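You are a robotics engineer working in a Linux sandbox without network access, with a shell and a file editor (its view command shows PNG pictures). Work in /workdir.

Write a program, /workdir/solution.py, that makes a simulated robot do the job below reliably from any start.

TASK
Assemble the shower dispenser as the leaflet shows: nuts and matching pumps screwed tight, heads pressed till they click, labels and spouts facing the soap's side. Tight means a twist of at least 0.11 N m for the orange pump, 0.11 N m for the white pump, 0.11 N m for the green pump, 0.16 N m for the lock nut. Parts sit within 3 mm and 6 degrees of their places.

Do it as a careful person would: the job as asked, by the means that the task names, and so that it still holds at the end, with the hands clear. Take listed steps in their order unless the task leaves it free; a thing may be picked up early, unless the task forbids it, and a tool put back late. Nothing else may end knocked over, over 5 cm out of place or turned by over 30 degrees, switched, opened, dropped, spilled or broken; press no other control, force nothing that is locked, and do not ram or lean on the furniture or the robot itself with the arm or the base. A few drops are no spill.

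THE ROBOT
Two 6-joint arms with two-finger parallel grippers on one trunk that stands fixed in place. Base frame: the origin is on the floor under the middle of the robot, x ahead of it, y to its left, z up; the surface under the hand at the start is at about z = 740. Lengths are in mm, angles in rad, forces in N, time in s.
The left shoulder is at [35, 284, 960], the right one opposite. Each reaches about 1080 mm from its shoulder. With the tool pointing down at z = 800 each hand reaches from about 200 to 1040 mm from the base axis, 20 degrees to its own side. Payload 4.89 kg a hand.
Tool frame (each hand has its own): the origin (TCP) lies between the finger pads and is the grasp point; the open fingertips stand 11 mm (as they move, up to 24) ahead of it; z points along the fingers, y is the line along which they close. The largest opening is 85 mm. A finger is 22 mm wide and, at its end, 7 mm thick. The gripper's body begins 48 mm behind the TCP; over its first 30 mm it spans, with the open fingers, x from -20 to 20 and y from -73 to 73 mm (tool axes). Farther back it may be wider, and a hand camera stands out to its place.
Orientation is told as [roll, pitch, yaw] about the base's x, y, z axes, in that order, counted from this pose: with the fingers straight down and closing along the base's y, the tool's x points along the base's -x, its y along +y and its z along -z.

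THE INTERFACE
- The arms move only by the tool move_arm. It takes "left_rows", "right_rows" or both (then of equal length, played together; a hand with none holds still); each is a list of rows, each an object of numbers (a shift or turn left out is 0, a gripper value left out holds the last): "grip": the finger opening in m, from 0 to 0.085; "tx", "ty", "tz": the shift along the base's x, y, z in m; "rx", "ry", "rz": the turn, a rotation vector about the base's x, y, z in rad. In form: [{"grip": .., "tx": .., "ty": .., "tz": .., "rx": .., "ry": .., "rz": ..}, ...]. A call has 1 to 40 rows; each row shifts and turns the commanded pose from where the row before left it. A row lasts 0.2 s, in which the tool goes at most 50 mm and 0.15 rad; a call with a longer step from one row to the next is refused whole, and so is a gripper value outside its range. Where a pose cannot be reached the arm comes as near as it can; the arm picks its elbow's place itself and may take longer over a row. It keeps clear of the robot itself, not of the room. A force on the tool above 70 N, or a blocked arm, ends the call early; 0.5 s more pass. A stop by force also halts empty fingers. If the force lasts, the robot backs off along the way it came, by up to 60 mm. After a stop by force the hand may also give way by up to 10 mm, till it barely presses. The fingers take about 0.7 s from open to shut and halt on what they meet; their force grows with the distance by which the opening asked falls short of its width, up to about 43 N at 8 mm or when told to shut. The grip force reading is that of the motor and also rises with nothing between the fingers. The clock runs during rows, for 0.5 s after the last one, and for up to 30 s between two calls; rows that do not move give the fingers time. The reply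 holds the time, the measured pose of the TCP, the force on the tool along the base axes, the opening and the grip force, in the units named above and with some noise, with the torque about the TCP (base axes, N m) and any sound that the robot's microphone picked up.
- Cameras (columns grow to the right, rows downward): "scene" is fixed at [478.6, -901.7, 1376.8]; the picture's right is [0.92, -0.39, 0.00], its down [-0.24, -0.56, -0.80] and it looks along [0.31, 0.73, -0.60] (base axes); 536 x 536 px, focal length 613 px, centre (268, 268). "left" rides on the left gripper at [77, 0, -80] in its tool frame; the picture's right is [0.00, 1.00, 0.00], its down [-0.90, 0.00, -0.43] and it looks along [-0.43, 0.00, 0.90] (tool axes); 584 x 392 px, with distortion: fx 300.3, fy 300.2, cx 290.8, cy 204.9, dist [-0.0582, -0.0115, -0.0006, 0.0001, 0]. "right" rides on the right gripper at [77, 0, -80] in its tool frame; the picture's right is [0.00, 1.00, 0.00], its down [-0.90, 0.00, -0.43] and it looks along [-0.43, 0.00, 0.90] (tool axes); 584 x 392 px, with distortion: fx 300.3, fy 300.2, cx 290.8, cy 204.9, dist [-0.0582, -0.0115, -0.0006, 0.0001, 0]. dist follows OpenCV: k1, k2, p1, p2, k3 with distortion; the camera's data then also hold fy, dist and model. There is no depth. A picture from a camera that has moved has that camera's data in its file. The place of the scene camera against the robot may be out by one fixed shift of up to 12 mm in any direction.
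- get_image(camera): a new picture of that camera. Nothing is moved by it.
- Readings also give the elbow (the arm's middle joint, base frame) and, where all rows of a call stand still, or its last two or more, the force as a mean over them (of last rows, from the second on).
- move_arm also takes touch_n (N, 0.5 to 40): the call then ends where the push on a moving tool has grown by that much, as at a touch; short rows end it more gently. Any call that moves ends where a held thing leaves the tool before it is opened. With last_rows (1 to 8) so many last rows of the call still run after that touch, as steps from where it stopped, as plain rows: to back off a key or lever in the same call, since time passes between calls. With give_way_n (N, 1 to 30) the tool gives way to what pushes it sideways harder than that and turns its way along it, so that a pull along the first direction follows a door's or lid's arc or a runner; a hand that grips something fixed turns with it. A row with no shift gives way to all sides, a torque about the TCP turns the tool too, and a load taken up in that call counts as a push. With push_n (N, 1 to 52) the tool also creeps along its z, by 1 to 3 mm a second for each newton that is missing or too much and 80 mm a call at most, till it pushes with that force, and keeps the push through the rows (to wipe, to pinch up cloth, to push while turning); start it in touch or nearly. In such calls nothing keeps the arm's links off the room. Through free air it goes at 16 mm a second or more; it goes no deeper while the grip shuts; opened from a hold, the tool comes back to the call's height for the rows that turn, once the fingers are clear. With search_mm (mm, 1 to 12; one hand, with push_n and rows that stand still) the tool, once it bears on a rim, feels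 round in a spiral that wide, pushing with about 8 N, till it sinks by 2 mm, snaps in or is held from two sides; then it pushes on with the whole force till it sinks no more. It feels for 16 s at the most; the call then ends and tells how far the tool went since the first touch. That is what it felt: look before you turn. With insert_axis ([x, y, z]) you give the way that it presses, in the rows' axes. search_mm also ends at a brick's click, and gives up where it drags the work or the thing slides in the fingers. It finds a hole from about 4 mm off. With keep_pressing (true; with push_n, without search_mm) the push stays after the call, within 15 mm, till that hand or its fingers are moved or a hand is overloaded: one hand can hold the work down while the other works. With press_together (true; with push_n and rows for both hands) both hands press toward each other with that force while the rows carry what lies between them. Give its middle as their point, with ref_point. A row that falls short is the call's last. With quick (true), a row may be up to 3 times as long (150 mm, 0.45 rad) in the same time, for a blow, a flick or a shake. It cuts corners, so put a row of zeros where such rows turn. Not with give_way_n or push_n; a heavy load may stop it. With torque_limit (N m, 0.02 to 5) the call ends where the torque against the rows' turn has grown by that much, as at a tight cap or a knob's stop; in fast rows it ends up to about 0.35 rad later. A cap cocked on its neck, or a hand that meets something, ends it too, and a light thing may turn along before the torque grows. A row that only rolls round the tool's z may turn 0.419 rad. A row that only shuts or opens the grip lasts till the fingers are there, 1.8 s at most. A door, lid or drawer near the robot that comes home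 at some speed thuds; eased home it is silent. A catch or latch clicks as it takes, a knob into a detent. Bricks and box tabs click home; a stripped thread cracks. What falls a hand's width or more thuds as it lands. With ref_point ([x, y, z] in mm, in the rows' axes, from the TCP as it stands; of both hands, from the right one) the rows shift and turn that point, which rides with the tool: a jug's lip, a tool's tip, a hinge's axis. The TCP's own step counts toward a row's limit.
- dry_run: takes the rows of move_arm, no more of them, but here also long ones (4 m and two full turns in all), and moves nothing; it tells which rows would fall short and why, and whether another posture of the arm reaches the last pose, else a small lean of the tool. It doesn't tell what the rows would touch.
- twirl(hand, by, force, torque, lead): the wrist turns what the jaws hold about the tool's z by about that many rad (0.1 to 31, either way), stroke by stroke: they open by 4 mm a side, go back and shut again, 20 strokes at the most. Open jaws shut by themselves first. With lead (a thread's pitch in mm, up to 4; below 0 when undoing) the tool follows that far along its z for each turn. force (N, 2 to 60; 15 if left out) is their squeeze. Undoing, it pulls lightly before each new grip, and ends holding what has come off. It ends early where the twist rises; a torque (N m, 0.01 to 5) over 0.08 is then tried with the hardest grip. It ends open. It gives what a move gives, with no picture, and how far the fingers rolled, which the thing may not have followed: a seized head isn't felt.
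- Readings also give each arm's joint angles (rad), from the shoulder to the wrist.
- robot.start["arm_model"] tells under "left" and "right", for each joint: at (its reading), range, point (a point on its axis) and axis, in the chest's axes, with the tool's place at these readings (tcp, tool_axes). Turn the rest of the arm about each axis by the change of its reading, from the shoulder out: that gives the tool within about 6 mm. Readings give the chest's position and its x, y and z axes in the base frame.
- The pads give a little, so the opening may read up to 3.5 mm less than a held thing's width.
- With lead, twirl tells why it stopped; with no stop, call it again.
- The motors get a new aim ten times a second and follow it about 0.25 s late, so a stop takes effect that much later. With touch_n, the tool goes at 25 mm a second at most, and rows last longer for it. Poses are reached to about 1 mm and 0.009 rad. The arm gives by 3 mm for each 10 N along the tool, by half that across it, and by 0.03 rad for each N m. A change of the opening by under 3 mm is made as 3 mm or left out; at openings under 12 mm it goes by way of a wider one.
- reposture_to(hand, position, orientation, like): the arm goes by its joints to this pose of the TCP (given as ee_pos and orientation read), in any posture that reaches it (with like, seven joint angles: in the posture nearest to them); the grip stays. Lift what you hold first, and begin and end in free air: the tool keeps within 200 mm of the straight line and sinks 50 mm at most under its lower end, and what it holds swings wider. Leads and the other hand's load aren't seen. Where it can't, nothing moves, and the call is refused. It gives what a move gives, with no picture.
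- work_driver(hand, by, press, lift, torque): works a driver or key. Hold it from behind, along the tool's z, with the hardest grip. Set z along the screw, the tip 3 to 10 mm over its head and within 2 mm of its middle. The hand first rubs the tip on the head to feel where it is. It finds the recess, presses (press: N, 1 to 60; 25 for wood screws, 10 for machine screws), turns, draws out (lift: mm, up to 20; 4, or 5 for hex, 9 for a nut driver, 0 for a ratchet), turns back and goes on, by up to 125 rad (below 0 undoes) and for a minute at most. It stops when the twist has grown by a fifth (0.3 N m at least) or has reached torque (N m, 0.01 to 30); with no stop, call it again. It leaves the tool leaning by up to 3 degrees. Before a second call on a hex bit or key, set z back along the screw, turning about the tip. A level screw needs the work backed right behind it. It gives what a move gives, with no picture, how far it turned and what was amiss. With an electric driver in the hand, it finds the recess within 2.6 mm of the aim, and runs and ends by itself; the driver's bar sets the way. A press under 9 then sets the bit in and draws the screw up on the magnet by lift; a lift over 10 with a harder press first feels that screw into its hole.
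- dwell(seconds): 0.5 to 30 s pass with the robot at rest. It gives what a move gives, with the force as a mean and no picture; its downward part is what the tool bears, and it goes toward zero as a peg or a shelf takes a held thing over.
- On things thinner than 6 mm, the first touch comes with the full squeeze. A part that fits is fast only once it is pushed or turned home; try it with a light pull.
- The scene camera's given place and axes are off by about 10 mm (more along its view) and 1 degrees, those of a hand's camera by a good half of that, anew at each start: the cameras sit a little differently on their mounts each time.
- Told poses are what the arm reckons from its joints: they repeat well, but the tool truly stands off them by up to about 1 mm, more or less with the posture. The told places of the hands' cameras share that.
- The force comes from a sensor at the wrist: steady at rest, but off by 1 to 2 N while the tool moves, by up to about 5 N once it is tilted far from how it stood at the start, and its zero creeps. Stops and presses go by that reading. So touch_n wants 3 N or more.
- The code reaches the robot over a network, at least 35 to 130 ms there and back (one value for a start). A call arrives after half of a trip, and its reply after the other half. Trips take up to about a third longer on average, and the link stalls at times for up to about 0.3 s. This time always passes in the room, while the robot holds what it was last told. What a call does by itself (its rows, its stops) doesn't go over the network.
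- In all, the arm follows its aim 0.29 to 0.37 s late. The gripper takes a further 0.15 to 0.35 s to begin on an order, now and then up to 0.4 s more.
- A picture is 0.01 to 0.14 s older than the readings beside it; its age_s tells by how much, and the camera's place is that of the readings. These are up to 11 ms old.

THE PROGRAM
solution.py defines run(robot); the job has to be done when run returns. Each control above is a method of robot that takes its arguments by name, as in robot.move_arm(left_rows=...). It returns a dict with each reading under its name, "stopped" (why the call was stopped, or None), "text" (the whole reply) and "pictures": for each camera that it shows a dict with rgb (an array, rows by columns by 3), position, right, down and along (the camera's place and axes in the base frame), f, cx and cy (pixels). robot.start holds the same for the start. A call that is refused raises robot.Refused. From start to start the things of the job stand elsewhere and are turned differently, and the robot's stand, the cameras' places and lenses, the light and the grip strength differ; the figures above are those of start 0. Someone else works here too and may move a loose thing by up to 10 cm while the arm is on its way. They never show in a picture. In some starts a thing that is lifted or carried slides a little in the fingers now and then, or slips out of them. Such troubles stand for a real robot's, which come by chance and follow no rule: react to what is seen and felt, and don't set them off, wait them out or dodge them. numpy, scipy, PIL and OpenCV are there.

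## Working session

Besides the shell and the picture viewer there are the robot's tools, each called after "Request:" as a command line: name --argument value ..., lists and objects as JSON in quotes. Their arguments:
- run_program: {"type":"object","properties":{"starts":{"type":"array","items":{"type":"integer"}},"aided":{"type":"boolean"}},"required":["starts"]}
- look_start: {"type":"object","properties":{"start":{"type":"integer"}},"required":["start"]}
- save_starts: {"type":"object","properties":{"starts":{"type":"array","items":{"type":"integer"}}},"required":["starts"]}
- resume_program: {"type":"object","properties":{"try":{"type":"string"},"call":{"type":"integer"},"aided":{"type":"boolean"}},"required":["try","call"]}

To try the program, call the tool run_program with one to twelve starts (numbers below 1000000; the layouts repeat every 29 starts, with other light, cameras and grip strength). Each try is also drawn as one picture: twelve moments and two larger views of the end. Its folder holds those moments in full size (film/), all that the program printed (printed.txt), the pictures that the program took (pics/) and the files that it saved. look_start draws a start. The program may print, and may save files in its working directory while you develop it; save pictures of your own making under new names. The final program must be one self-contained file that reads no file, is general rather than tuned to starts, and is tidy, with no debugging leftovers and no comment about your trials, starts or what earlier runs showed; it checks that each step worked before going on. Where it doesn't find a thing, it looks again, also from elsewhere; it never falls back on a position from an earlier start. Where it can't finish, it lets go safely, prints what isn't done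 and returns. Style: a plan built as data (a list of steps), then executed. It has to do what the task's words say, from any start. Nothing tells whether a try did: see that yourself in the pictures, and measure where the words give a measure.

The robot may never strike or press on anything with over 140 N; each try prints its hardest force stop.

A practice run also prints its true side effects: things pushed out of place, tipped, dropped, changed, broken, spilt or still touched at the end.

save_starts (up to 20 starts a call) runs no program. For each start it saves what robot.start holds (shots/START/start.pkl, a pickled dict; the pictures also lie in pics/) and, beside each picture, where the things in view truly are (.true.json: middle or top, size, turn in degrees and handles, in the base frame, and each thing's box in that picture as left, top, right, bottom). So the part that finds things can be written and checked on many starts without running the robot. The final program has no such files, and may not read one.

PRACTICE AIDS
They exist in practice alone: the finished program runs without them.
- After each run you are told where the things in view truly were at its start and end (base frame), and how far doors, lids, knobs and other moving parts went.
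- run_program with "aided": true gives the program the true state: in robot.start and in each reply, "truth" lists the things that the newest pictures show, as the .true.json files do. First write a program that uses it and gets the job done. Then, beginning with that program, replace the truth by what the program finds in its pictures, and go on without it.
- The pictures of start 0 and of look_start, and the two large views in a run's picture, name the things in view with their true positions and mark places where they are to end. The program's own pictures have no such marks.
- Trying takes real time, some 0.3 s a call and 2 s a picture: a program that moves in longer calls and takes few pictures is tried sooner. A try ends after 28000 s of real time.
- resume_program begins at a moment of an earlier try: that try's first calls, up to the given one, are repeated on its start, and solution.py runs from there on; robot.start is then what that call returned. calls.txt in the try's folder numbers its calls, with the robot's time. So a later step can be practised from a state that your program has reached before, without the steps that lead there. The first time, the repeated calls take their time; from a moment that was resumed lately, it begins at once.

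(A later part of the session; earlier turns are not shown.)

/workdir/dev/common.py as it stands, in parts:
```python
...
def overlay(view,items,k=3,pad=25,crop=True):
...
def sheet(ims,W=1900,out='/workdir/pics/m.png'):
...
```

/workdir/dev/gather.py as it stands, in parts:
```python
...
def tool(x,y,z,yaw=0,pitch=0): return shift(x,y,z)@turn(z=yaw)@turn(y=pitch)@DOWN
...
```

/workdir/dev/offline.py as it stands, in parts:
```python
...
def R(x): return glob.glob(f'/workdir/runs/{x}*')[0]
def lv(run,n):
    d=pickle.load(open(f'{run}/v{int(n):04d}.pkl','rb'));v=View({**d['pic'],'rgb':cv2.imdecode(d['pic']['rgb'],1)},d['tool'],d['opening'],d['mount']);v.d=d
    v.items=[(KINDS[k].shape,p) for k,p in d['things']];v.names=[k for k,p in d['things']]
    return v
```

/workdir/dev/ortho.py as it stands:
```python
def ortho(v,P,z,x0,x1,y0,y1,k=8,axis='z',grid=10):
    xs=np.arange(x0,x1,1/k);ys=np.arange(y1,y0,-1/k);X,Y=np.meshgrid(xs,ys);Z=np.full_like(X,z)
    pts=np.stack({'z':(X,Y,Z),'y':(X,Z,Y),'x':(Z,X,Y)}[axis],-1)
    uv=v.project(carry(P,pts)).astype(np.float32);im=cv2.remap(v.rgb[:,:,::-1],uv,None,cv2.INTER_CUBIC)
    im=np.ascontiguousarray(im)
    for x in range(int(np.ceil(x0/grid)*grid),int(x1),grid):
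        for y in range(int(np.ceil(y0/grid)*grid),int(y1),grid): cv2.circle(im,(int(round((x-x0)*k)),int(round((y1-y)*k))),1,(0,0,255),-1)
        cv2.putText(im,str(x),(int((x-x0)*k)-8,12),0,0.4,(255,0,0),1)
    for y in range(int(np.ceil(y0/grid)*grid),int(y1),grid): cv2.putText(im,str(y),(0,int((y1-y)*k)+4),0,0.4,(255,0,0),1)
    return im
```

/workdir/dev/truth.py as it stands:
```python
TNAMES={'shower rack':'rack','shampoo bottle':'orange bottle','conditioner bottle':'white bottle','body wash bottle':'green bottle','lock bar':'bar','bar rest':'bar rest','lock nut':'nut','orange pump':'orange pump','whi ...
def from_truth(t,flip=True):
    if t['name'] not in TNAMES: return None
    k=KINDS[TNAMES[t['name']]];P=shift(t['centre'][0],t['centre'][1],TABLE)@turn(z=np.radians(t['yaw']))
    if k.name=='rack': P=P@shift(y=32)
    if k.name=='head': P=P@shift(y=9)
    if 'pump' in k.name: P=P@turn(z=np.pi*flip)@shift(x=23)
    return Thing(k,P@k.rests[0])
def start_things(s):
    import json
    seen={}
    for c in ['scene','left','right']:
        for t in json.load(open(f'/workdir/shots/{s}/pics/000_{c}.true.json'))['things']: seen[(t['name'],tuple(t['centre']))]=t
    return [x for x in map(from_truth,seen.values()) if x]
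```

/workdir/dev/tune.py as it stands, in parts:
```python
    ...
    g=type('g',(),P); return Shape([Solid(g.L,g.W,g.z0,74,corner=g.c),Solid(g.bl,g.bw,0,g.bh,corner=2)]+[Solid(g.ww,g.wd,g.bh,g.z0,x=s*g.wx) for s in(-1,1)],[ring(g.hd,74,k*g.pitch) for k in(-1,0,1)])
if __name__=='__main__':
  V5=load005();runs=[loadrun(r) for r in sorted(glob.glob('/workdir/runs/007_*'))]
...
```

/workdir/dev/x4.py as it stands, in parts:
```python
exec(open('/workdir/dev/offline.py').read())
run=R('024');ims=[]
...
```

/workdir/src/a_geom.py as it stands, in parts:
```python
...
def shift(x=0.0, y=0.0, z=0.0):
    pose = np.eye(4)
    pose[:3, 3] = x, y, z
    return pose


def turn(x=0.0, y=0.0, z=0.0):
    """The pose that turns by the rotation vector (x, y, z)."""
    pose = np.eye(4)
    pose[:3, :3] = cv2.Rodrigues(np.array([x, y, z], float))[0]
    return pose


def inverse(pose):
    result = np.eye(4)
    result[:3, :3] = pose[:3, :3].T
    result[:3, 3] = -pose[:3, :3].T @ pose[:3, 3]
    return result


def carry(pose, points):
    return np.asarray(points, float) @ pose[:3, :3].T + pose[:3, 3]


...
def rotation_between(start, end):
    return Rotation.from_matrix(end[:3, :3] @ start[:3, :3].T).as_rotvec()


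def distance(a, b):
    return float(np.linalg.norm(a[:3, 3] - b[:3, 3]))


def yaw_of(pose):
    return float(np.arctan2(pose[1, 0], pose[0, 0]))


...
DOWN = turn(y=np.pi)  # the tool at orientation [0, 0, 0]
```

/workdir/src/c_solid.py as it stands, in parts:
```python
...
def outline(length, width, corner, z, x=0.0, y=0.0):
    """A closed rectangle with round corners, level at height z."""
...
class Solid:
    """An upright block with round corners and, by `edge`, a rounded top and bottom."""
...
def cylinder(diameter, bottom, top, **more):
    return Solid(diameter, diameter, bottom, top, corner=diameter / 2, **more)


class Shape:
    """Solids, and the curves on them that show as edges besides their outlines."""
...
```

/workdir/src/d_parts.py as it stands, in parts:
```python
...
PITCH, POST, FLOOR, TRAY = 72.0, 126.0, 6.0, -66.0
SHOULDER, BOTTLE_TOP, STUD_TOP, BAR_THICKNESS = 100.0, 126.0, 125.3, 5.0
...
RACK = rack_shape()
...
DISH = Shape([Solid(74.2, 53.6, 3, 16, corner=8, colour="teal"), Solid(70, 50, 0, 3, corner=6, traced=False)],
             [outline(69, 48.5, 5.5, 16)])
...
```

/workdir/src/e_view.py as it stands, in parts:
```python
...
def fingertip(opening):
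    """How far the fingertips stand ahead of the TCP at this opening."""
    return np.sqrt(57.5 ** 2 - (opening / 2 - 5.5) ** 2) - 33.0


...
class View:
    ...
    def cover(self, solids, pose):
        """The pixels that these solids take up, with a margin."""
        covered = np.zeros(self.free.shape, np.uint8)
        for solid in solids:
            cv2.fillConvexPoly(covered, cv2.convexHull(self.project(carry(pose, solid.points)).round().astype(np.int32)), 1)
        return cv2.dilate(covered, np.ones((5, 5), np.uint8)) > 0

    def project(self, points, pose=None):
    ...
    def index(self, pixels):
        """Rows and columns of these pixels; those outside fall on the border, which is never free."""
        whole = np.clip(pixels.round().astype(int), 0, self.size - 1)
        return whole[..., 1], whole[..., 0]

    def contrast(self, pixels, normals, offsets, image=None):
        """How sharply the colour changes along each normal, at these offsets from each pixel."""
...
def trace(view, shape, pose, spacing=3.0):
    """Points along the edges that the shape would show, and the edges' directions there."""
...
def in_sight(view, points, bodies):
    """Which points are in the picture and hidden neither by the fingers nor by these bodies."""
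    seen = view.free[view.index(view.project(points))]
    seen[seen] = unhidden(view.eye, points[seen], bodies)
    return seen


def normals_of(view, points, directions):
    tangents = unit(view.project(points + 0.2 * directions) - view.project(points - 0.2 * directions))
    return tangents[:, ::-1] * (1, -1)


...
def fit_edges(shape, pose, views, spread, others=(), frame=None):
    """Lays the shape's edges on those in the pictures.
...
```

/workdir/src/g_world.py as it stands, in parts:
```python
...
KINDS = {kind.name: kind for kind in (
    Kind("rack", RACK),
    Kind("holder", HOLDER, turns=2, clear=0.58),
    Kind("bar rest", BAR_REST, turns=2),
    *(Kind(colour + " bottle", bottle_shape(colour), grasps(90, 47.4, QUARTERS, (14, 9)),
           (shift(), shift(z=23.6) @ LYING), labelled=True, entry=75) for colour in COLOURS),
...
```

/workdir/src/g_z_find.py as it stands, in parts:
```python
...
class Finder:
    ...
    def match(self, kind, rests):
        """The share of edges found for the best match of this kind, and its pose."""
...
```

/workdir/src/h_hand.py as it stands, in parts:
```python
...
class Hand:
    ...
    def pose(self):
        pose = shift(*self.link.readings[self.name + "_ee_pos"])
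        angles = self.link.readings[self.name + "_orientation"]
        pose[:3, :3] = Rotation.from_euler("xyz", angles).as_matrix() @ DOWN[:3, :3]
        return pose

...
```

View /workdir/pics/m.png

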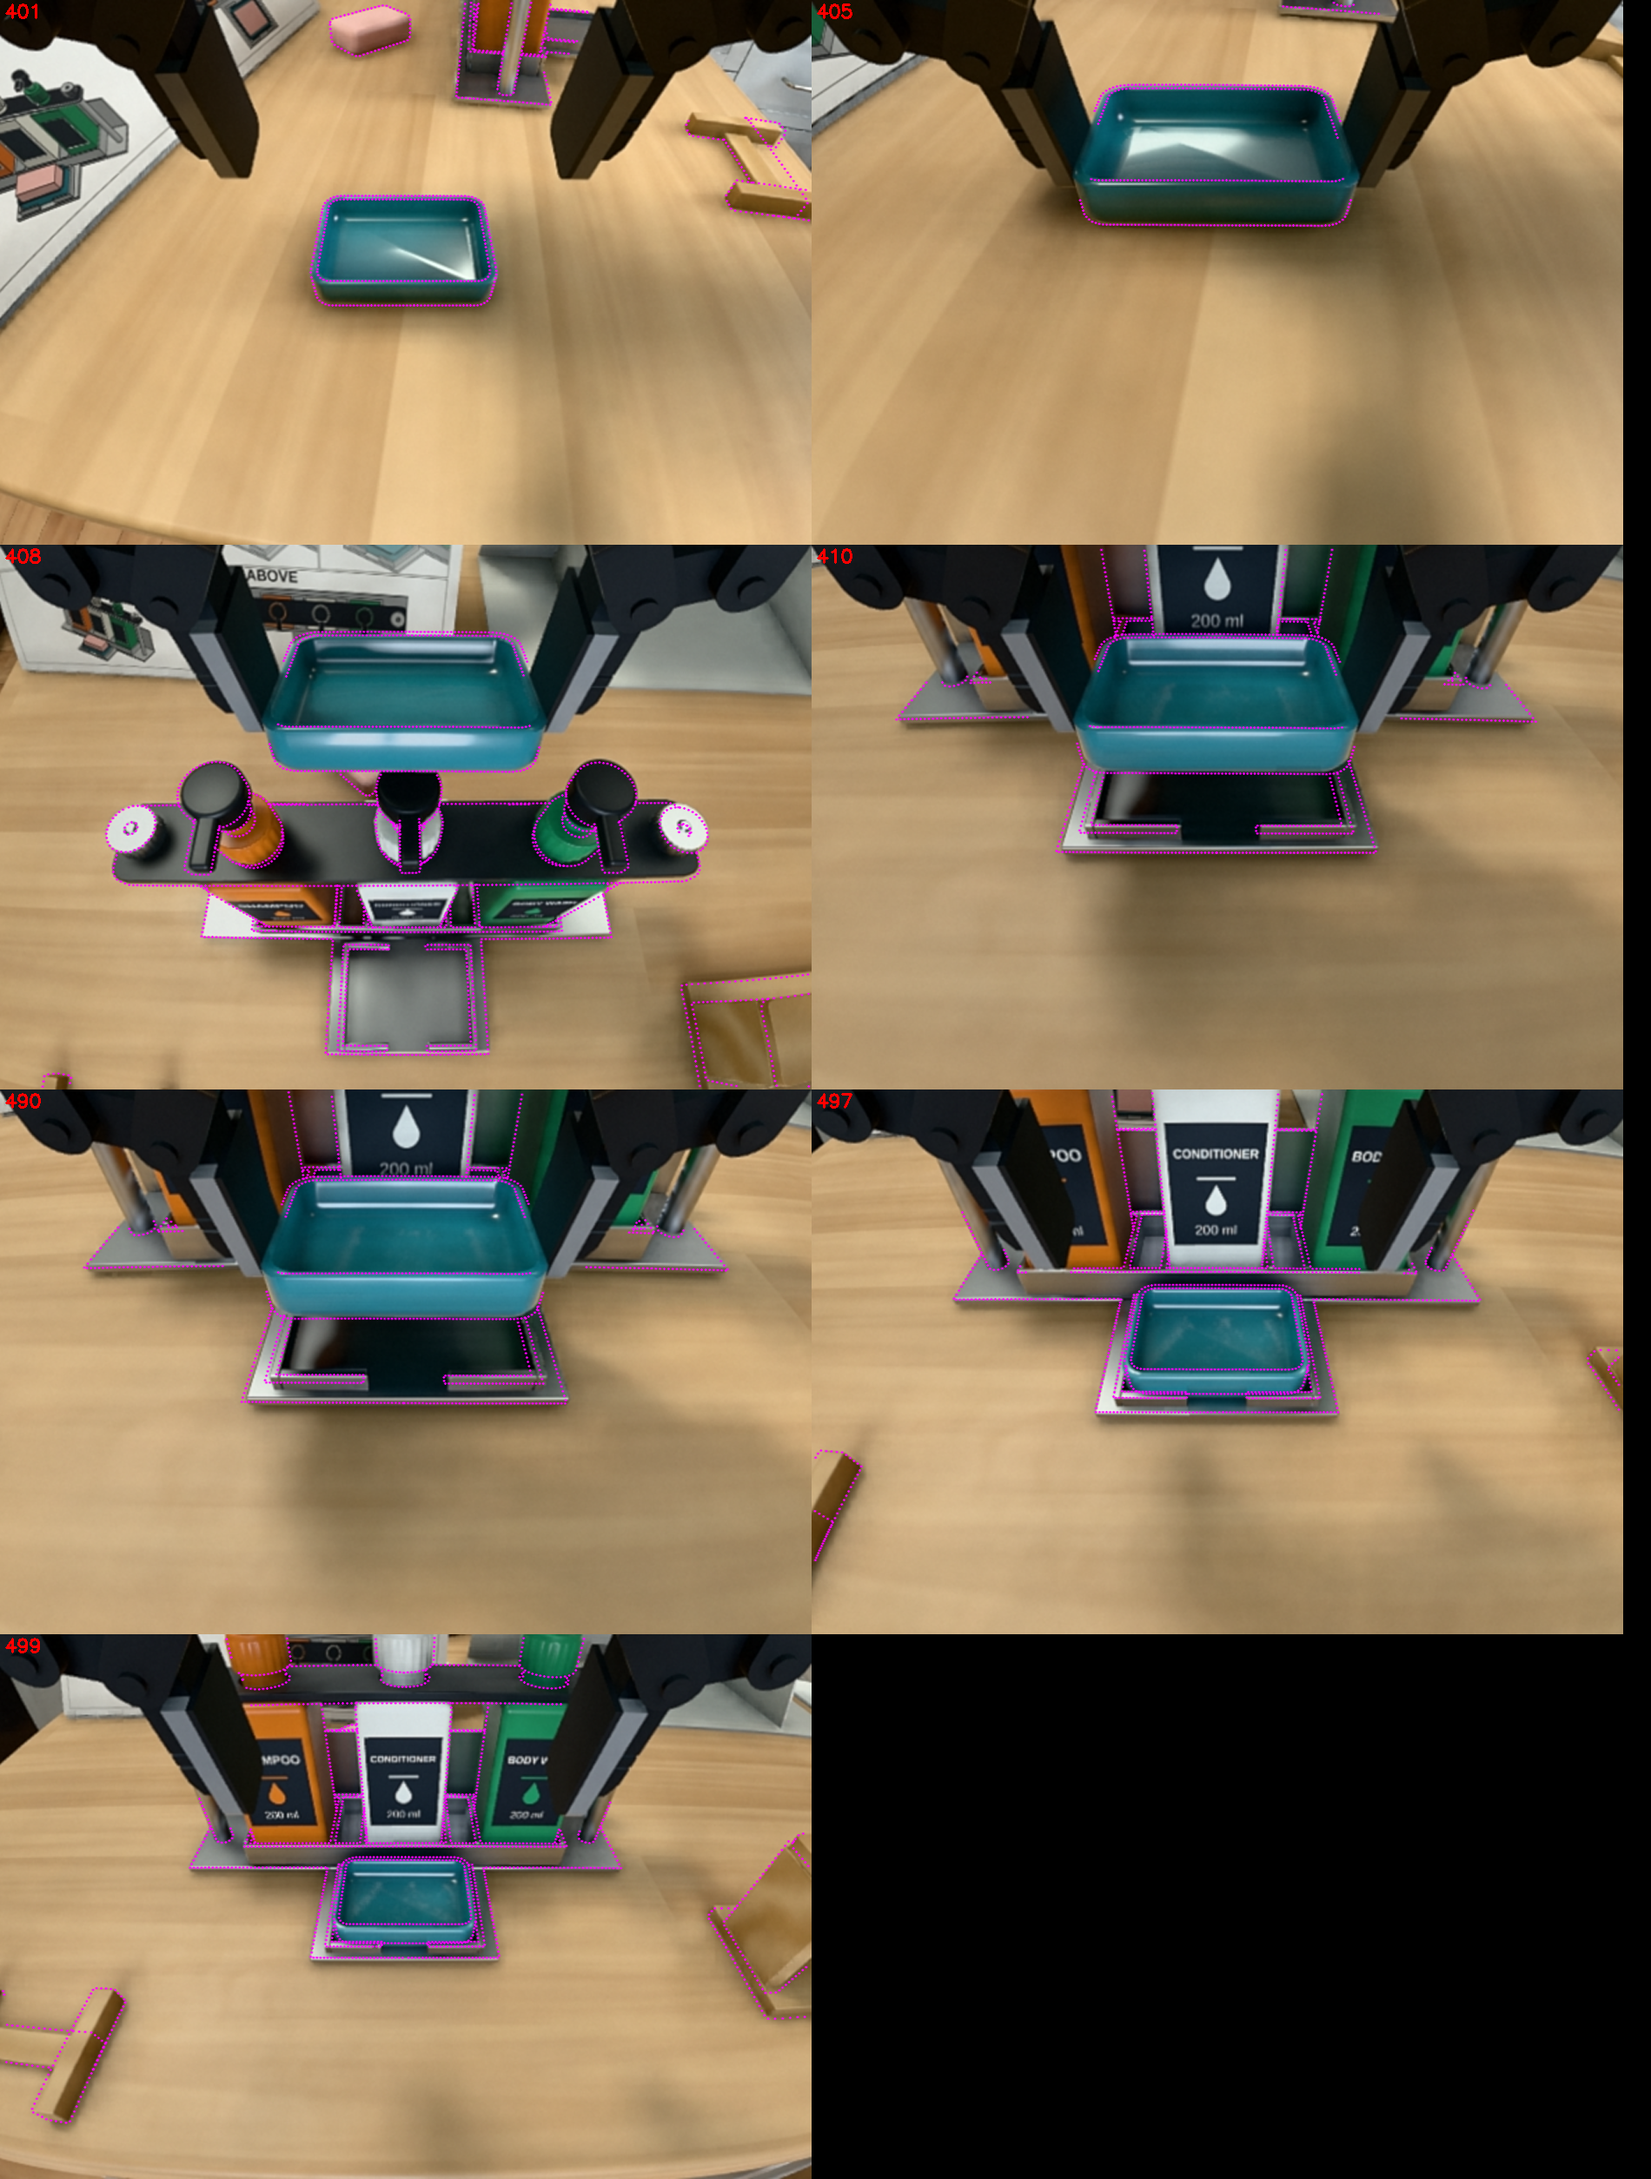

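```bash
cd /workdir && python - <<'EOF'
import re,glob,numpy as np
for f in sorted(glob.glob('runs/025*/log.txt')):
    print(f)
    cur=[]
    def flush():
        if cur and max(np.linalg.norm(c[2]) for c in cur)>2.0: print('  ',cur[0][1],' | '.join(f"{c[0]} {c[2]} {c[3]} {c[4]}" for c in cur),low)
    low=None
    for l in open(f):
        m=re.match(r'\[(\d+) .*seen ([a-z ]+) \[(.*?)\] \[(.*?)\] ([\d.]+)',l)
        if m: cur.append((m[1],m[2],np.array(m[3].split(),float).round(1),float(np.array(m[4].split(),float)[1]),m[5]))
        if 'lowered' in l and low is None: low=l.split('lowered')[1].strip()
        if ' take ' in l: flush();cur=[];low=None
    flush()
EOF
grep -h "lowered" runs/025*/log.txt | wc -l; for s in 123 133 118 130; do echo $s; grep "=====\|lowered\|search" runs/025_start$s/log.txt | grep -v move_arm | sed -e 's/ at x.*//' -e 's/^\[[0-9]* [0-9]*s\] //' -e 's/===== [a-z]* [a-z]* the/\n/' -e 's/lowered//' -e 's/it sank.*//; s/  */ /g' | tr -d '\n' | sed 's/ \(orange\|white\|green\|bar\|nut\|head\|dish\|soap\)/\n&/g' | cut -c1-150; echo; done
```

```text
runs/025_start118/log.txt
   orange bottle 61 [-0.4 -0.3  2.5] 0.01 0.79 | 65 [-1.2  0.1 -0.1] -0.0 0.89 [-0.39 -0.56  0.3 ]
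   white bottle 80 [-0.2 -0.1  2. ] 0.01 0.91 | 83 [-0.7  0.1 -0.9] -0.01 0.86 [-0.07  0.38 -0.1 ]
   green bottle 98 [-0.8 -0.2  2.4] 0.01 0.89 | 101 [ 0.2 -0.2 -0.2] 0.0 0.85 [-0.06 -0.31  0.  ]
   dish 405 [-1.6  0.2  1.8] 0.0 0.75 | 408 [ 1.2 -0.1  0.1] 0.02 0.72 | 410 [ 1.9 -0.  -1. ] 0.03 0.9 | 423 [-1.6  0.1  0.9] -0.0 0.76 [ 0.4  -0.45  8.63]
   dish 485 [-1.3 -0.   1.6] 0.0 0.68 | 488 [ 1.1 -0.1 -1.6] 0.01 0.7 | 490 [ 0.1  0.1 -0.6] -0.02 0.9 [ 0.5  -0.22  8.86]
   soap 523 [ 0.6 -0.  -1.9] 0.08 0.96 | 526 [ 1.4 -0.1  3. ] -0.01 1.0 | 528 [-0.1  0.1 -0.6] -0.0 0.98 [ 0.48 -0.48  1.15]
runs/025_start123/log.txt
   orange bottle 59 [-2.1  0.3  3.6] 0.01 0.83 | 62 [ 2.1  0.1 -1.4] 0.01 0.83 [ 0.29  0.15 14.78]
   white bottle 79 [-0.3  0.1  2.1] 0.01 0.95 | 82 [ 0.1 -0.1 -0.3] 0.0 0.83 | 84 [ 0.1 -0.2 -0.4] -0.0 0.87 [-0.02  0.32 -0.1 ]
   green bottle 99 [-0.6  0.3  2.4] 0.01 0.77 | 102 [ 0.3 -0.2  0.5] 0.0 0.79 [-0.06 -0.26  0.1 ]
   green pump 592 [ 1.  -0.3  0.4] 0.03 0.9 | 595 [-0.4  0.1 -0.1] -0.01 0.91 | 597 [-0.5  0.3 -4.1] -0.07 0.8 [ 0.69  0.11 14.51]
   dish 729 [-2.  -0.2  2.5] -0.01 0.77 | 732 [1.2 0.2 1.9] 0.04 0.8 | 734 [ 1.5  0.1 -2.5] 0.02 0.86 [ 0.62 -0.54  8.68]
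   dish 804 [ 1.6 -0.1 -0. ] 0.02 0.75 | 807 [-1.7  0.3  3.4] -0.16 0.75 None
runs/025_start130/log.txt
   orange pump 183 [ 1.7  0.2 -1.2] 0.01 0.79 | 186 [-1.7 -0.2  1.1] -0.02 0.86 | 188 [ 0.   0.1 -0.1] -0.02 0.76 [ 0.01 -0.03 15.92]
   dish 380 [-1.  -0.   1.9] 0.0 0.65 | 383 [ 1.3  0.  -1.5] 0.01 0.85 | 385 [-0.   0.2 -0. ] -0.01 0.85 [0.12 0.12 8.01]
runs/025_start133/log.txt
   dish 494 [-0.8 -0.1  3. ] -0.02 0.75 | 497 [-0.3 -0.1  0.3] -0.01 0.69 | 499 [ 1.   0.2 -1.4] -0.01 0.83 [0.31 0.43 8.29]
68
123
===== make_room
 orange bottle [ 0.29 0.15 14.78]search [[-0.2, -0.6, -13.3]]  [-0.91 -0.35 -0.02]
 white bottle [-0.02 0.32 -0.1 ]
 green bottle [-0.06 -0.26 0.1 ]
 bar [ 0.45 -0.4 -0.6 ]
 white bottle
 nut [ 0.36 -0.35 6.3 ]
 nut [-0.1 0.13 15.62]search [[-2.6, -0.1, -9.2]]  [-2.9 -0.07 6.62]
 orange pump [0.18 0.25 7.55]
 white pump [ 0.11 0.11 13.63]
 green pump [ 0.69 0.11 14.51]
 head [ 0.29 -0.6 6.38]
 head [-0.03 0.23 6.1 ]
 head [-0.28 -0.1 6. ]
 dish [ 0.62 -0.54 8.68]search [[-1.4, 0.2, -4.5]] [ 2.3 -1.5 7.8] [-2.28 0.16 3.48]

133
===== make_room
 orange bottle [-0.07 -0.36 0.3 ]
 white bottle [ 0.23 0.12 -1.08]
 green bottle [-0.31 0.03 0.2 ]
 bar [-0.12 0.19 24.6 ]search [[-0.4, -1.5, -1.5]]  [ 0.18 -1.81 -2.2 ]
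 white bottle
 nut [-0.05 0. 5.8 ]
 nut [-0.25 0.06 6.2 ]
 orange pump [ 0.3 -0.62 14.7 ]
 white pump [ 0.32 0.43 15.01]
 green pump [-0.56 0.15 7.6 ]
 head [-0.05 0.1 5.8 ]
 head [0.17 0.36 6. ]
 head [ 0.12 -0.13 5.5 ]
 dish [0.31 0.43 8.29]search [[0.8, -1.9, -6.9]]  [ 1.41 -1.67 1.19]
 soap [0.21 0.07 1.74]

118
===== make_room
 orange bottle [-0.39 -0.56 0.3 ]
 white bottle [-0.07 0.38 -0.1 ]
 green bottle [-0.06 -0.31 0. ]
 bar [ 0.56 0.2 -0.3 ]
 white bottle
 nut [ 0.22 -0.02 6. ]
 nut [ 0.3 -0.07 14.8 ]search [[-0.3, -0.1, -0.2]]  [-0.3 -0.37 6.1 ]
 orange pump [-0.33 -0.47 14.04]
 white pump [-0.25 -0.03 8.07]
 green pump [-0.59 -0.08 8.66]
 head [ 0. -0.15 5.7 ]
 head [-0.14 0.25 5.6 ]
 head [ 0.31 -0.14 6.3 ]
 dish [ 0.4 -0.45 8.63]search [[2.7, 7.5, 0.2]] [-1.8 1.1 8. ] [3.3 7.15 8.53]search [[2.7, 0.7, -0.2]] [2. 2.8 6.2] [5.8 7.65 8.03]search [[-7.6, 3.7
 soap [ 0.48 -0.48 1.15]

130
===== make_room
 orange bottle [ 0.59 0.28 -1.07]
 white bottle [ 0.24 0.23 -0.1 ]
 green bottle [ 0.04 0.06 -0.1 ]
 bar [ 0.16 -0.28 18.9 ]search [[-1.2, -1.2, -1.2]] [7.8 3.7 6.6] [-1.14 -1.18 -1.6 ]
 white bottle
 nut [ 0.1 -0.09 6.1 ]
 nut [-0.04 0.18 5.8 ]
 orange pump [ 0.01 -0.03 15.92]
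 white pump [ 0.21 0.33 14.28]
 green pump [-0.26 -0.27 8.82]
 head [ 0.05 -0.14 5.8 ]
 head [0.19 0.3 6.1 ]
 head [0.22 0.03 6.5 ]
 dish [0.12 0.12 8.01]search [[-2.5, -0.6, -6.7]]  [-2.48 -0.68 1.01]
 soap [0.55 0.01 2.8 ]
```

```bash
cd /workdir && export OMP_NUM_THREADS=1 OPENBLAS_NUM_THREADS=1; cat > dev/x5.py <<'EOF'
exec(open('/workdir/dev/offline.py').read())
# sweep of line edges of the rack over (offset, z)
E={'lipfront':('x',(14,36),(-101,-91),(9,18)),'lipback':('x',(14,36),(-41,-31),(9,18)),'lipR':('y',(-90,-42),(35,45),(9,18)),'lipL':('y',(-90,-42),(-45,-35),(9,18)),
 'trayfront':('x',(-45,45),(-104,-95),(0,9)),'trayR':('y',(-95,-35),(45,55),(0,9)),'basefront':('x',(55,135),(-35,-26),(0,9)),'pocketfront':('x',(-95,95),(-32,-22),(17,26))}
acc={k:0 for k in E};cnt={k:0 for k in E}
for run in glob.glob('/workdir/runs/025*'):
    for f in sorted(glob.glob(run+'/v*.pkl')):
        n=int(f[-8:-4])
        if n<52: continue
        v=lv(run,n)
        if 'rack' not in v.names: continue
        P=v.items[v.names.index('rack')][1]
        if np.linalg.norm(v.eye-carry(P,(0,-66,10)))>300: continue
        others=[it for k,it in zip(v.names,v.items) if k!='rack']
        for k,(ax,(a,b),(o0,o1),(z0,z1)) in E.items():
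            t=np.linspace(a,b,12);O=np.arange(o0,o1+.01,.25);Z=np.arange(z0,z1+.01,.25)
            def pts(t,o,z): return np.stack(np.broadcast_arrays(*((t,o,z) if ax=='x' else (o,t,z))),-1)
            s=in_sight(v,carry(P,pts(t,(o0+o1)/2,z1-2)),others)
            if s.sum()<6: continue
            p=carry(P,pts(t[s][:,None,None],O[None,None],Z[None,:,None])).reshape(-1,3)
            d=np.tile(P[:3,0 if ax=='x' else 1],(len(p),1))
            c=v.contrast(v.project(p),normals_of(v,p,d),np.array([0.]))[:,0]
            c=(c/(c+15)).reshape(-1,len(Z),len(O)).mean(0)
            acc[k]=acc[k]+c;cnt[k]+=1
ims=[]
for k,(ax,_,(o0,o1),(z0,z1)) in E.items():
    a=acc[k]/cnt[k];im=cv2.applyColorMap(cv2.resize(((a-a.min())/np.ptp(a)*255).astype(np.uint8)[::-1],None,fx=10,fy=10,interpolation=cv2.INTER_CUBIC),cv2.COLORMAP_JET)
    for o in range(o0,o1+1,2): cv2.putText(im,str(o),(int((o-o0)*40)-5,im.shape[0]-3),0,.45,(255,255,255),1)
    for z in range(z0,z1+1): cv2.putText(im,str(z),(0,int((z1-z)*40)+10),0,.45,(255,255,255),1)
    cv2.putText(im,f'{k} {cnt[k]}',(60,20),0,.6,(255,255,255),2);ims.append(im)
    m=(a==ndimage.maximum_filter(a,5))&(a>a.min()+.6*np.ptp(a));print(k,[(o0+j*.25,z0+i*.25,round(float(a[i,j]),2)) for i,j in zip(*np.nonzero(m))])
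sheet(ims,1700)
EOF
time python dev/x5.py
```

```text
lipfront [(np.float64(-98.75), np.float64(9.0), 0.54), (np.float64(-94.75), np.float64(11.0), 0.58), (np.float64(-97.0), np.float64(13.0), 0.57), (np.float64(-97.0), np.float64(14.25), 0.57)]
lipback [(np.float64(-34.75), np.float64(12.0), 0.63), (np.float64(-35.0), np.float64(12.75), 0.63), (np.float64(-38.25), np.float64(14.25), 0.55)]
lipR [(np.float64(40.25), np.float64(9.75), 0.52), (np.float64(39.0), np.float64(10.75), 0.52), (np.float64(41.25), np.float64(10.75), 0.5), (np.float64(38.75), np.float64(11.75), 0.52)]
lipL [(np.float64(-38.5), np.float64(12.25), 0.62)]
trayfront [(np.float64(-100.25), np.float64(0.0), 0.52), (np.float64(-99.75), np.float64(5.25), 0.59), (np.float64(-99.5), np.float64(6.5), 0.59)]
trayR [(np.float64(50.0), np.float64(5.25), 0.56)]
basefront [(np.float64(-30.25), np.float64(5.25), 0.59), (np.float64(-31.0), np.float64(6.25), 0.59)]
pocketfront [(np.float64(-25.5), np.float64(20.0), 0.62), (np.float64(-28.75), np.float64(22.5), 0.6)]
real	0m21.120s
user	0m19.294s
sys	0m0.300s
```

View /workdir/pics/m.png

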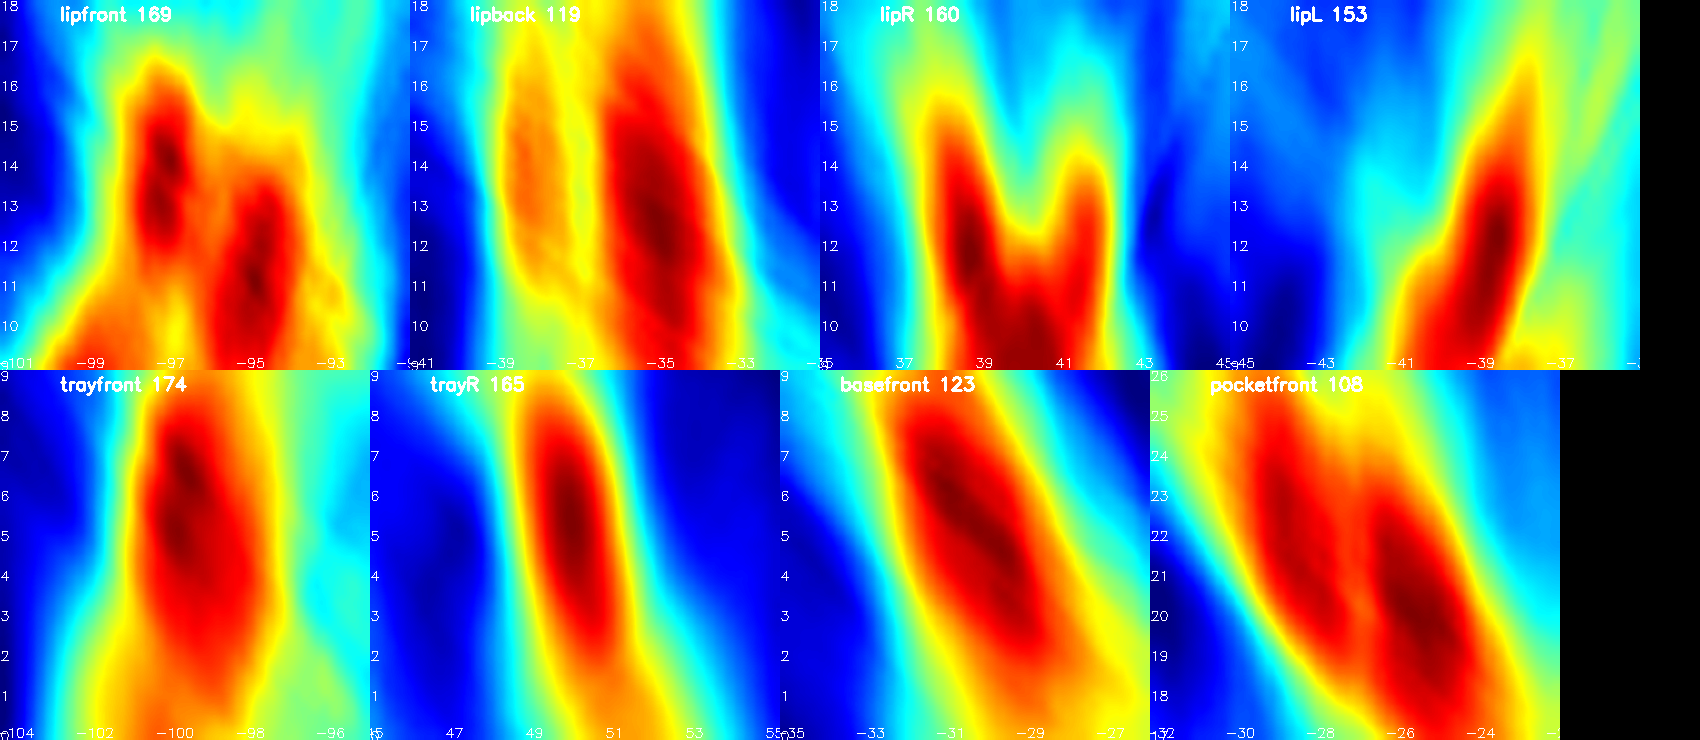

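```bash
cd /workdir && export OMP_NUM_THREADS=1 OPENBLAS_NUM_THREADS=1; cat > dev/x6.py <<'EOF'
exec(open('/workdir/dev/offline.py').read())
def rack(floor=6,lipz=14,pz=22,wall=66,pin=25.5,pt=3,lx=38,ly=28,front=-30.8,tf=-99.8,wy=34.7):
    solids = [Solid(280, 66, 0, floor, y=2.4, colour="steel", traced=False),
              Solid(99.7, 69, 0, floor, y=-65.1, colour="steel", traced=False),
              Solid(280, 1.8, floor, wall, y=wy, traced=False)]
    rim = [(140, 33.8), (140, front), (49.9, front), (49.9, tf), (0, tf)]
    lip = [(12, ly), (lx, ly), (lx, -ly), (12, -ly), (12, -ly-3), (lx+3, -ly-3), (lx+3, ly+3), (12, ly+3)]
    po=pin+pt
    curves = [outline(280, 1.8, 0, wall, y=wy), outline(144+2*po, 2*po, 0, pz)]
    for side in (-1, 1):
        solids += [cylinder(11.5, floor, 106.5, x=side * POST), cylinder(5.8, 106.5, STUD_TOP, x=side * POST),
                   Solid(144+2*po, pt, floor, pz, y=side * (pin+pt/2), traced=False),
                   Solid(3, 2*ly+6, floor, lipz, x=side * (lx+1.5), y=TRAY, traced=False)]
        curves += [np.array([(side * 140, 33.8, wall)] + [(side * x, y, floor) for x, y in rim]),
                   np.array([(side * x, TRAY + y, lipz) for x, y in lip + lip[:1]]),
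                   outline(72-2*po, 2*pin, 0, pz, side * PITCH / 2)]
    for x in (-PITCH, 0, PITCH):
        curves.append(outline(2*pin, 2*pin, 0, pz, x))
        solids += [Solid(pt, 2*pin, floor, pz, x=x + side * (pin+pt/2), traced=False) for side in (-1, 1)]
    return Shape(solids, curves)
def groups(run,lo,hi):
    out=[]
    for f in sorted(glob.glob(run+'/v*.pkl')):
        n=int(f[-8:-4])
        if lo<=n<=hi:
            v=lv(run,n);v.n=n
            if 'rack' in v.names:
                P=v.items[v.names.index('rack')][1]
                if np.linalg.norm(v.eye-carry(P,(0,-30,10)))<360 and in_sight(v,trace(v,RACK,P)[0],[it for k,it in zip(v.names,v.items) if k!='rack']).sum()>200: out.append(v)
    return out
if __name__=='__main__':
  models={'old':RACK,'new':rack()}
  for run,lo,hi in ((R('025_start130'),55,420),(R('025_start118'),55,400)):
    V=groups(run,lo,hi);P=V[len(V)//2].items[V[len(V)//2].names.index('rack')][1]
    for name,sh in models.items():
        rows=[]
        for v in V:
            Q,s=fit_edges(sh,P,[v],(2,2,0,0,0,.012),[it for k,it in zip(v.names,v.items) if k!='rack'])
            d=(inverse(P)@Q);e=carry(inverse(P),v.eye)-(0,-20,15)
            rows.append((v.n,v.d['hand']=='left',d[0,3],d[1,3],np.degrees(yaw_of(d)),e[0]/e[2],e[1]/e[2],s))
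        r=np.array(rows)
        for h in (0,1):
            q=r[r[:,1]==h]
            if len(q)>3: print(run[-3:],name,'left' if h else 'right',len(q),'mean',q[:,2:5].mean(0),'sd',q[:,2:5].std(0),'slope x',np.polyfit(q[:,5],q[:,2],1)[0].round(2),'slope y',np.polyfit(q[:,6],q[:,3],1)[0].round(2),'share',q[:,7].mean().round(3))
        if name=='new': print(r[:,[0,1,2,3,4,6,7]][-16:])
EOF
time python dev/x6.py
```

```text
130 old right 60 mean [-0.14  0.36  0.06] sd [0.29 0.58 0.14] slope x -0.05 slope y 0.3 share 0.808
130 old left 11 mean [ 0.56 -0.45 -0.13] sd [0.51 0.94 0.09] slope x -0.49 slope y 0.38 share 0.756
130 new right 60 mean [-0.04  0.27  0.04] sd [0.37 0.73 0.14] slope x 0.4 slope y 1.05 share 0.797
130 new left 11 mean [ 0.53 -0.91 -0.24] sd [0.78 0.86 0.23] slope x 0.35 slope y 0.88 share 0.748
[[350.     0.    -0.51  -0.69  -0.14  -0.63   0.75]
 [352.     0.    -0.52  -0.82  -0.2   -0.87   0.72]
 [356.     0.    -0.15  -2.02  -0.11  -1.44   0.65]
 [359.     0.     0.57   0.29  -0.08   0.06   0.83]
 [361.     0.     0.14   0.17  -0.04  -0.19   0.84]
 [369.     0.     0.31  -0.19  -0.09  -0.18   0.84]
 [371.     0.     0.27  -0.18  -0.28  -0.45   0.77]
 [383.     1.     0.34  -0.49  -0.09  -0.32   0.85]
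 [385.     1.     2.05  -0.63  -0.77  -1.56   0.7 ]
 [392.     1.     0.87  -2.34  -0.3   -1.25   0.64]
 [394.     1.     0.29  -2.51  -0.16  -1.16   0.77]
 [396.     1.    -0.58   0.05  -0.07   0.21   0.76]
 [405.     1.     0.19  -0.68  -0.09  -0.33   0.86]
 [407.     1.     1.39  -0.62  -0.64  -1.29   0.64]
 [412.     1.    -0.15  -1.35  -0.07  -1.11   0.69]
 [414.     1.     0.13  -1.47  -0.03  -1.05   0.77]]
118 old right 41 mean [ 0.02 -0.37 -0.1 ] sd [0.33 0.56 0.21] slope x 0.28 slope y 0.38 share 0.862
118 old left 22 mean [0.44 0.66 0.02] sd [0.48 0.53 0.19] slope x -0.18 slope y -0.14 share 0.854
118 new right 41 mean [ 0.15 -0.42 -0.08] sd [0.47 0.67 0.21] slope x 0.51 slope y 0.82 share 0.829
118 new left 22 mean [0.05 0.46 0.09] sd [0.48 0.54 0.24] slope x 0.18 slope y 0.63 share 0.835
[[320.     1.    -0.27   0.94   0.02   0.22   0.85]
 [336.     0.     0.92  -1.24   0.54  -0.39   0.74]
 [338.     0.     0.16  -2.67  -0.18  -0.9    0.78]
 [345.     0.    -0.59  -0.01  -0.01   0.02   0.92]
 [347.     0.    -0.22  -0.5   -0.01  -0.22   0.84]
 [354.     0.    -0.24  -0.82  -0.17  -0.2    0.83]
 [356.     0.    -0.31  -0.96  -0.12  -0.45   0.83]
 [359.     1.     0.34   0.64   0.14   0.4    0.74]
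 [361.     1.     0.54   0.91  -0.11   1.22   0.92]
 [368.     1.     0.13  -0.81   0.14  -1.21   0.72]
 [377.     0.     0.26  -1.14   0.07  -0.47   0.82]
 [381.     0.    -0.25  -0.73  -0.01  -0.79   0.62]
 [384.     0.     0.06  -0.05  -0.12   0.06   0.93]
 [386.     0.     0.43  -0.65  -0.36  -0.21   0.81]
 [394.     0.     0.29  -0.78  -0.42  -0.19   0.86]
 [396.     0.    -0.15  -0.72  -0.35  -0.45   0.82]]
real	0m18.712s
user	0m17.674s
sys	0m0.553s
```

```bash
cd /workdir && export OMP_NUM_THREADS=1 OPENBLAS_NUM_THREADS=1; cat > dev/x7.py <<'EOF'
exec(open('/workdir/dev/offline.py').read())
def planned(v,name):
    """hold as planned, from the first view after gripping"""
    cands=[(np.linalg.norm(carry(p,KINDS[name].shape.middle)-v.tool[:3,3]),p) for k,(s,p) in zip(v.names,v.items) if k==name]
    P=min(cands,key=lambda c:c[0])[1];rel=inverse(P)@v.tool
    g=min(KINDS[name].grasps,key=lambda g:distance(g.pose,rel)+60*np.linalg.norm(rotation_between(g.pose,rel)))
    off=inverse(P@g.pose)@v.tool
    return inverse(g.pose@shift(x=off[0,3],z=off[2,3])@turn(y=off[0,2])),P
if __name__=='__main__':
  for run,pre,n0,ns,seated,truth in (('025_start118',(399,401),405,(408,410),None,(762,-64)),('025_start118',(479,481),485,(488,490),([716.3,-63.9,770.7],[0,-.274,-.002]),(762,-64)),
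   ('025_start130',(374,376),380,(383,385),([714.3,-166,771],[-.003,-.272,0]),(761,-165)),('025_start133',(488,490),494,(497,499),([799.5,47.8,770.7],[-.001,-.277,3.136]),(763,48)),('025_start123',(723,725),729,(732,734),None,(813,-113))):
    run=R(run);v0=lv(run,n0);H,P=planned(v0,'dish');print(run[-3:],'hold',H[:3,3],'dish on table',P[:3,3],np.degrees(yaw_of(P)).round(1))
    for n in pre:
        v=lv(run,n);Q,s=fit_edges(DISH,P,[v],(2,2,0,0,0,.05));print('   single',n,(inverse(v0.tool)@Q)[:3,3]-(inverse(v0.tool)@P)[:3,3],round(s,2))
    vs=[lv(run,n) for n in ns]
    for v in vs: v.free&=~v.cover(DISH.solids,v.tool@H)
    Pr=vs[0].items[vs[0].names.index('rack')][1];oth=[it for k,it in zip(vs[0].names,vs[0].items) if k not in('rack','dish')]
    for sub in ([0],[1],[0,1]):
        Q,s=fit_edges(RACK,Pr,[vs[i] for i in sub],(2,2,0,0,0,.013),oth);print('   rack',sub,'middle',carry(Q,(0,-32,0))[:2],'tray',carry(Q,(0,-66,0))[:2],np.degrees(yaw_of(Q)).round(2),round(s,2),'truth',truth)
    if seated:
        T=shift(*seated[0]);T[:3,:3]=Rotation.from_euler('xyz',seated[1]).as_matrix()@DOWN[:3,:3];print('   seated dish by planned hold',(T@H)[:3,3])
EOF
python dev/x7.py
```

```text
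118 hold [-4.38 -0.   26.29] dish on table [846.06 221.88 740.  ] 7.2
   single 399 [-0.06  0.01  0.02] 0.88
   single 401 [-0.05 -0.07  0.01] 0.75
   rack [0] middle [762.99 -63.8 ] tray [728.99 -63.85] -89.92 0.88 truth (762, -64)
   rack [1] middle [763.94 -64.43] tray [729.94 -64.44] -89.99 0.82 truth (762, -64)
   rack [0, 1] middle [763.8  -63.98] tray [729.8  -64.16] -89.7 0.81 truth (762, -64)
118 hold [-3.92 -0.   26.51] dish on table [846.46 221.49 740.  ] 7.5
   single 479 [-0.03  0.03  0.01] 0.93
   single 481 [ 0.09 -0.03 -0.03] 0.71
   rack [0] middle [762.98 -63.91] tray [728.98 -63.9 ] -90.02 0.86 truth (762, -64)
   rack [1] middle [763.61 -64.46] tray [729.61 -64.38] -90.14 0.84 truth (762, -64)
   rack [0, 1] middle [763.51 -64.17] tray [729.51 -64.16] -90.01 0.82 truth (762, -64)
   seated dish by planned hold [727.25 -63.92 746.25]
130 hold [-4.19 -0.   27.31] dish on table [913.37  85.06 740.  ] 14.6
   single 374 [ 0.02 -0.1  -0.  ] 0.97
   single 376 [-0.2   0.24  0.06] 0.75
   rack [0] middle [ 760.63 -165.41] tray [ 726.63 -165.29] -90.19 0.84 truth (761, -165)
   rack [1] middle [ 762.04 -165.34] tray [ 728.04 -165.08] -90.44 0.7 truth (761, -165)
   rack [0, 1] middle [ 760.64 -165.28] tray [ 726.64 -165.17] -90.19 0.75 truth (761, -165)
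   seated dish by planned hold [ 725.68 -166.08  745.82]
133 hold [ 2.91 -0.   24.75] dish on table [824.41 334.82 740.  ] 26.8
   single 488 [ 0.08 -0.08 -0.02] 0.94
   single 490 [ 2.97  0.27 -0.85] 0.59
   rack [0] middle [762.39  49.61] tray [796.39  49.52] 89.85 0.8 truth (763, 48)
   rack [1] middle [761.62  48.83] tray [795.62  48.82] 89.98 0.77 truth (763, 48)
   rack [0, 1] middle [761.77  49.23] tray [795.77  49.17] 89.89 0.7 truth (763, 48)
   seated dish by planned hold [795.53  47.85 746.1 ]
123 hold [-4.41 -0.   26.46] dish on table [888.83 141.03 740.  ] 22.1
   single 723 [-0.08 -0.01  0.02] 0.91
   single 725 [ 0.43  0.14 -0.13] 0.66
   rack [0] middle [ 812.77 -112.18] tray [ 778.79 -110.96] -92.05 0.88 truth (813, -113)
   rack [1] middle [ 813.37 -112.95] tray [ 779.4  -111.74] -92.04 0.85 truth (813, -113)
   rack [0, 1] middle [ 813.34 -112.2 ] tray [ 779.36 -111.  ] -92.03 0.81 truth (813, -113)
```

```bash
cd /workdir && export OMP_NUM_THREADS=1 OPENBLAS_NUM_THREADS=1; cat > dev/inhand.py <<'EOF'
exec(open('/workdir/dev/x7.py').read().split("if __name__")[0])
import re
def takes(run):
    """(name, planned hold, [views in the air])"""
    cur=None;out=[]
    for l in open(run+'/log.txt'):
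        if ' take ' in l: cur=None
        m=re.match(r'\[(\d+) .*seen ([a-z ]+) \[',l)
        if m:
            v=lv(run,m[1]);v.n=int(m[1])
            if cur is None: cur=(m[2],planned(v,m[2])[0],[],v);out.append(cur)
            else: cur[2].append(v)
    return out
def px(v,shape,A,B):
    p,d=trace(v,shape,A);s=in_sight(v,p,[(shape,A)]);p,d=p[s],d[s]
    return np.sqrt((((v.project(carry(B@inverse(A),p))-v.project(p))*normals_of(v,p,d)).sum(1)**2).mean())
EOF
cat > dev/x8.py <<'EOF'
exec(open('/workdir/dev/inhand.py').read())
rows={}
for run in sorted(glob.glob('/workdir/runs/025*')):
    for name,H,vs,v0 in takes(run):
        k=KINDS[name]
        for v in vs:
            A=v.tool@H;frame=v.tool@shift(z=fingertip(v.opening)-6)
            Q,s=fit_edges(k.shape,A,[v],(1.5,0.3,2.5,0.005,0.06,k.swivel),(),frame)
            s0=fit_edges(k.shape,A,[v],(0.3,0.3,0.3,0.002,0.002,0.002),(),frame)[1]
            D=inverse(frame)@Q@inverse(A)@frame
            rows.setdefault(name.split()[-1],[]).append((int(run[-3:]),v.n,px(v,k.shape,A,Q),s,s0,D[0,3],D[2,3],D[0,2]*57.3))
for k,r in rows.items():
    r=np.array(r);print(k,len(r),'px',np.percentile(r[:,2],[50,90,100]),'gain',np.percentile(r[:,3]-r[:,4],[50,90,100]),'s0 min',r[:,4].min().round(2),'mean',r[:,5:].mean(0),'sd',r[:,5:].std(0));print(r[np.argsort(-r[:,2])[:3]])
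EOF
time python dev/x8.py
```

```text
bottle 15 px [1.09 2.07 2.47] gain [0.17 0.31 0.34] s0 min 0.46 mean [-1.07  1.65  0.5 ] sd [0.58 0.63 0.22]
[[133.    83.     2.47   0.85   0.74  -0.3    1.78   0.24]
 [123.   102.     2.12   0.78   0.46  -1.07   2.77   0.52]
 [118.   101.     2.     0.83   0.53  -0.96   2.12   0.28]]
bar 8 px [1.28 1.82 2.02] gain [0.01 0.08 0.1 ] s0 min 0.76 mean [-0.51  0.66  0.02] sd [0.31 0.57 0.14]
[[123.   122.     2.02   0.86   0.76  -0.98   1.56  -0.02]
 [123.   120.     1.73   0.94   0.89  -0.73   1.42  -0.14]
 [118.   121.     1.46   0.94   0.95  -0.15   0.68  -0.06]]
nut 17 px [0.71 2.51 3.92] gain [0.07 0.52 0.79] s0 min 0.15 mean [-0.02  0.36  0.94] sd [0.21 0.68 0.88]
[[123.   346.     3.92   1.     0.21   0.36   2.07   2.02]
 [123.   344.     3.45   0.87   0.15   0.31   1.84   2.02]
 [118.   167.     1.88   0.96   0.58   0.21   1.07   1.  ]]
pump 30 px [0.74 1.8  3.66] gain [0.03 0.1  0.34] s0 min 0.45 mean [-0.04  0.08  0.14] sd [0.46 0.92 1.26]
[[123.   597.     3.66   0.79   0.45   0.36  -3.55  -2.63]
 [123.   547.     2.63   0.87   0.81  -0.37   0.84   1.41]
 [118.   259.     2.18   0.92   0.72   0.66   0.75   1.39]]
head 30 px [0.88 1.92 2.44] gain [0.05 0.2  0.28] s0 min 0.39 mean [-0.15  0.43  0.29] sd [0.37 0.69 0.74]
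[[133.   477.     2.44   0.67   0.39   0.21   1.45  -0.7 ]
 [118.   384.     2.11   0.76   0.78   0.69   0.55   0.91]
 [118.   386.     1.97   0.81   0.72   0.64   0.61   0.83]]
dish 12 px [ 2.12  5.41 10.65] gain [0.1 0.2 0.3] s0 min 0.47 mean [0.13 1.18 0.09] sd [0.74 1.24 2.7 ]
[[123.   807.    10.65   0.77   0.47   2.32   3.98  -7.77]
 [123.   732.     5.51   0.82   0.62  -0.17   2.29   2.88]
 [123.   734.     4.56   0.87   0.68   0.3    1.37   2.55]]
soap 8 px [1.54 3.93 4.53] gain [0.1  0.37 0.37] s0 min 0.41 mean [0.39 0.25 2.16] sd [0.36 1.01 1.65]
[[118.   526.     4.53   1.     0.64   0.64   1.73   3.71]
 [118.   528.     3.67   0.99   0.76   0.63   1.03   3.9 ]
 [123.   245.     2.26   0.94   0.9    0.48   1.19  -0.73]]
real	0m6.995s
user	0m6.253s
sys	0m0.339s
```

```bash
cd /workdir && export OMP_NUM_THREADS=1 OPENBLAS_NUM_THREADS=1; cat > dev/x9.py <<'EOF'
exec(open('/workdir/dev/inhand.py').read())
want={('123',346),('123',597),('123',734),('118',528),('123',547)}
ims=[]
for r in ('123','118'):
    for name,H,vs,v0 in takes(R('025_start'+r)):
        if any((r,v.n) in want for v in vs):
            k=KINDS[name]
            for v in [v0]+vs:
                im=np.ascontiguousarray(overlay(v,[(k.shape,v.tool@H)],3 if name in('dish',) else 4,pad=30));cv2.putText(im,str(v.n),(2,14),0,.5,(0,0,255),1);ims.append(im)
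sheet(ims)
EOF
python dev/x9.py
```

```text
(no output)
```

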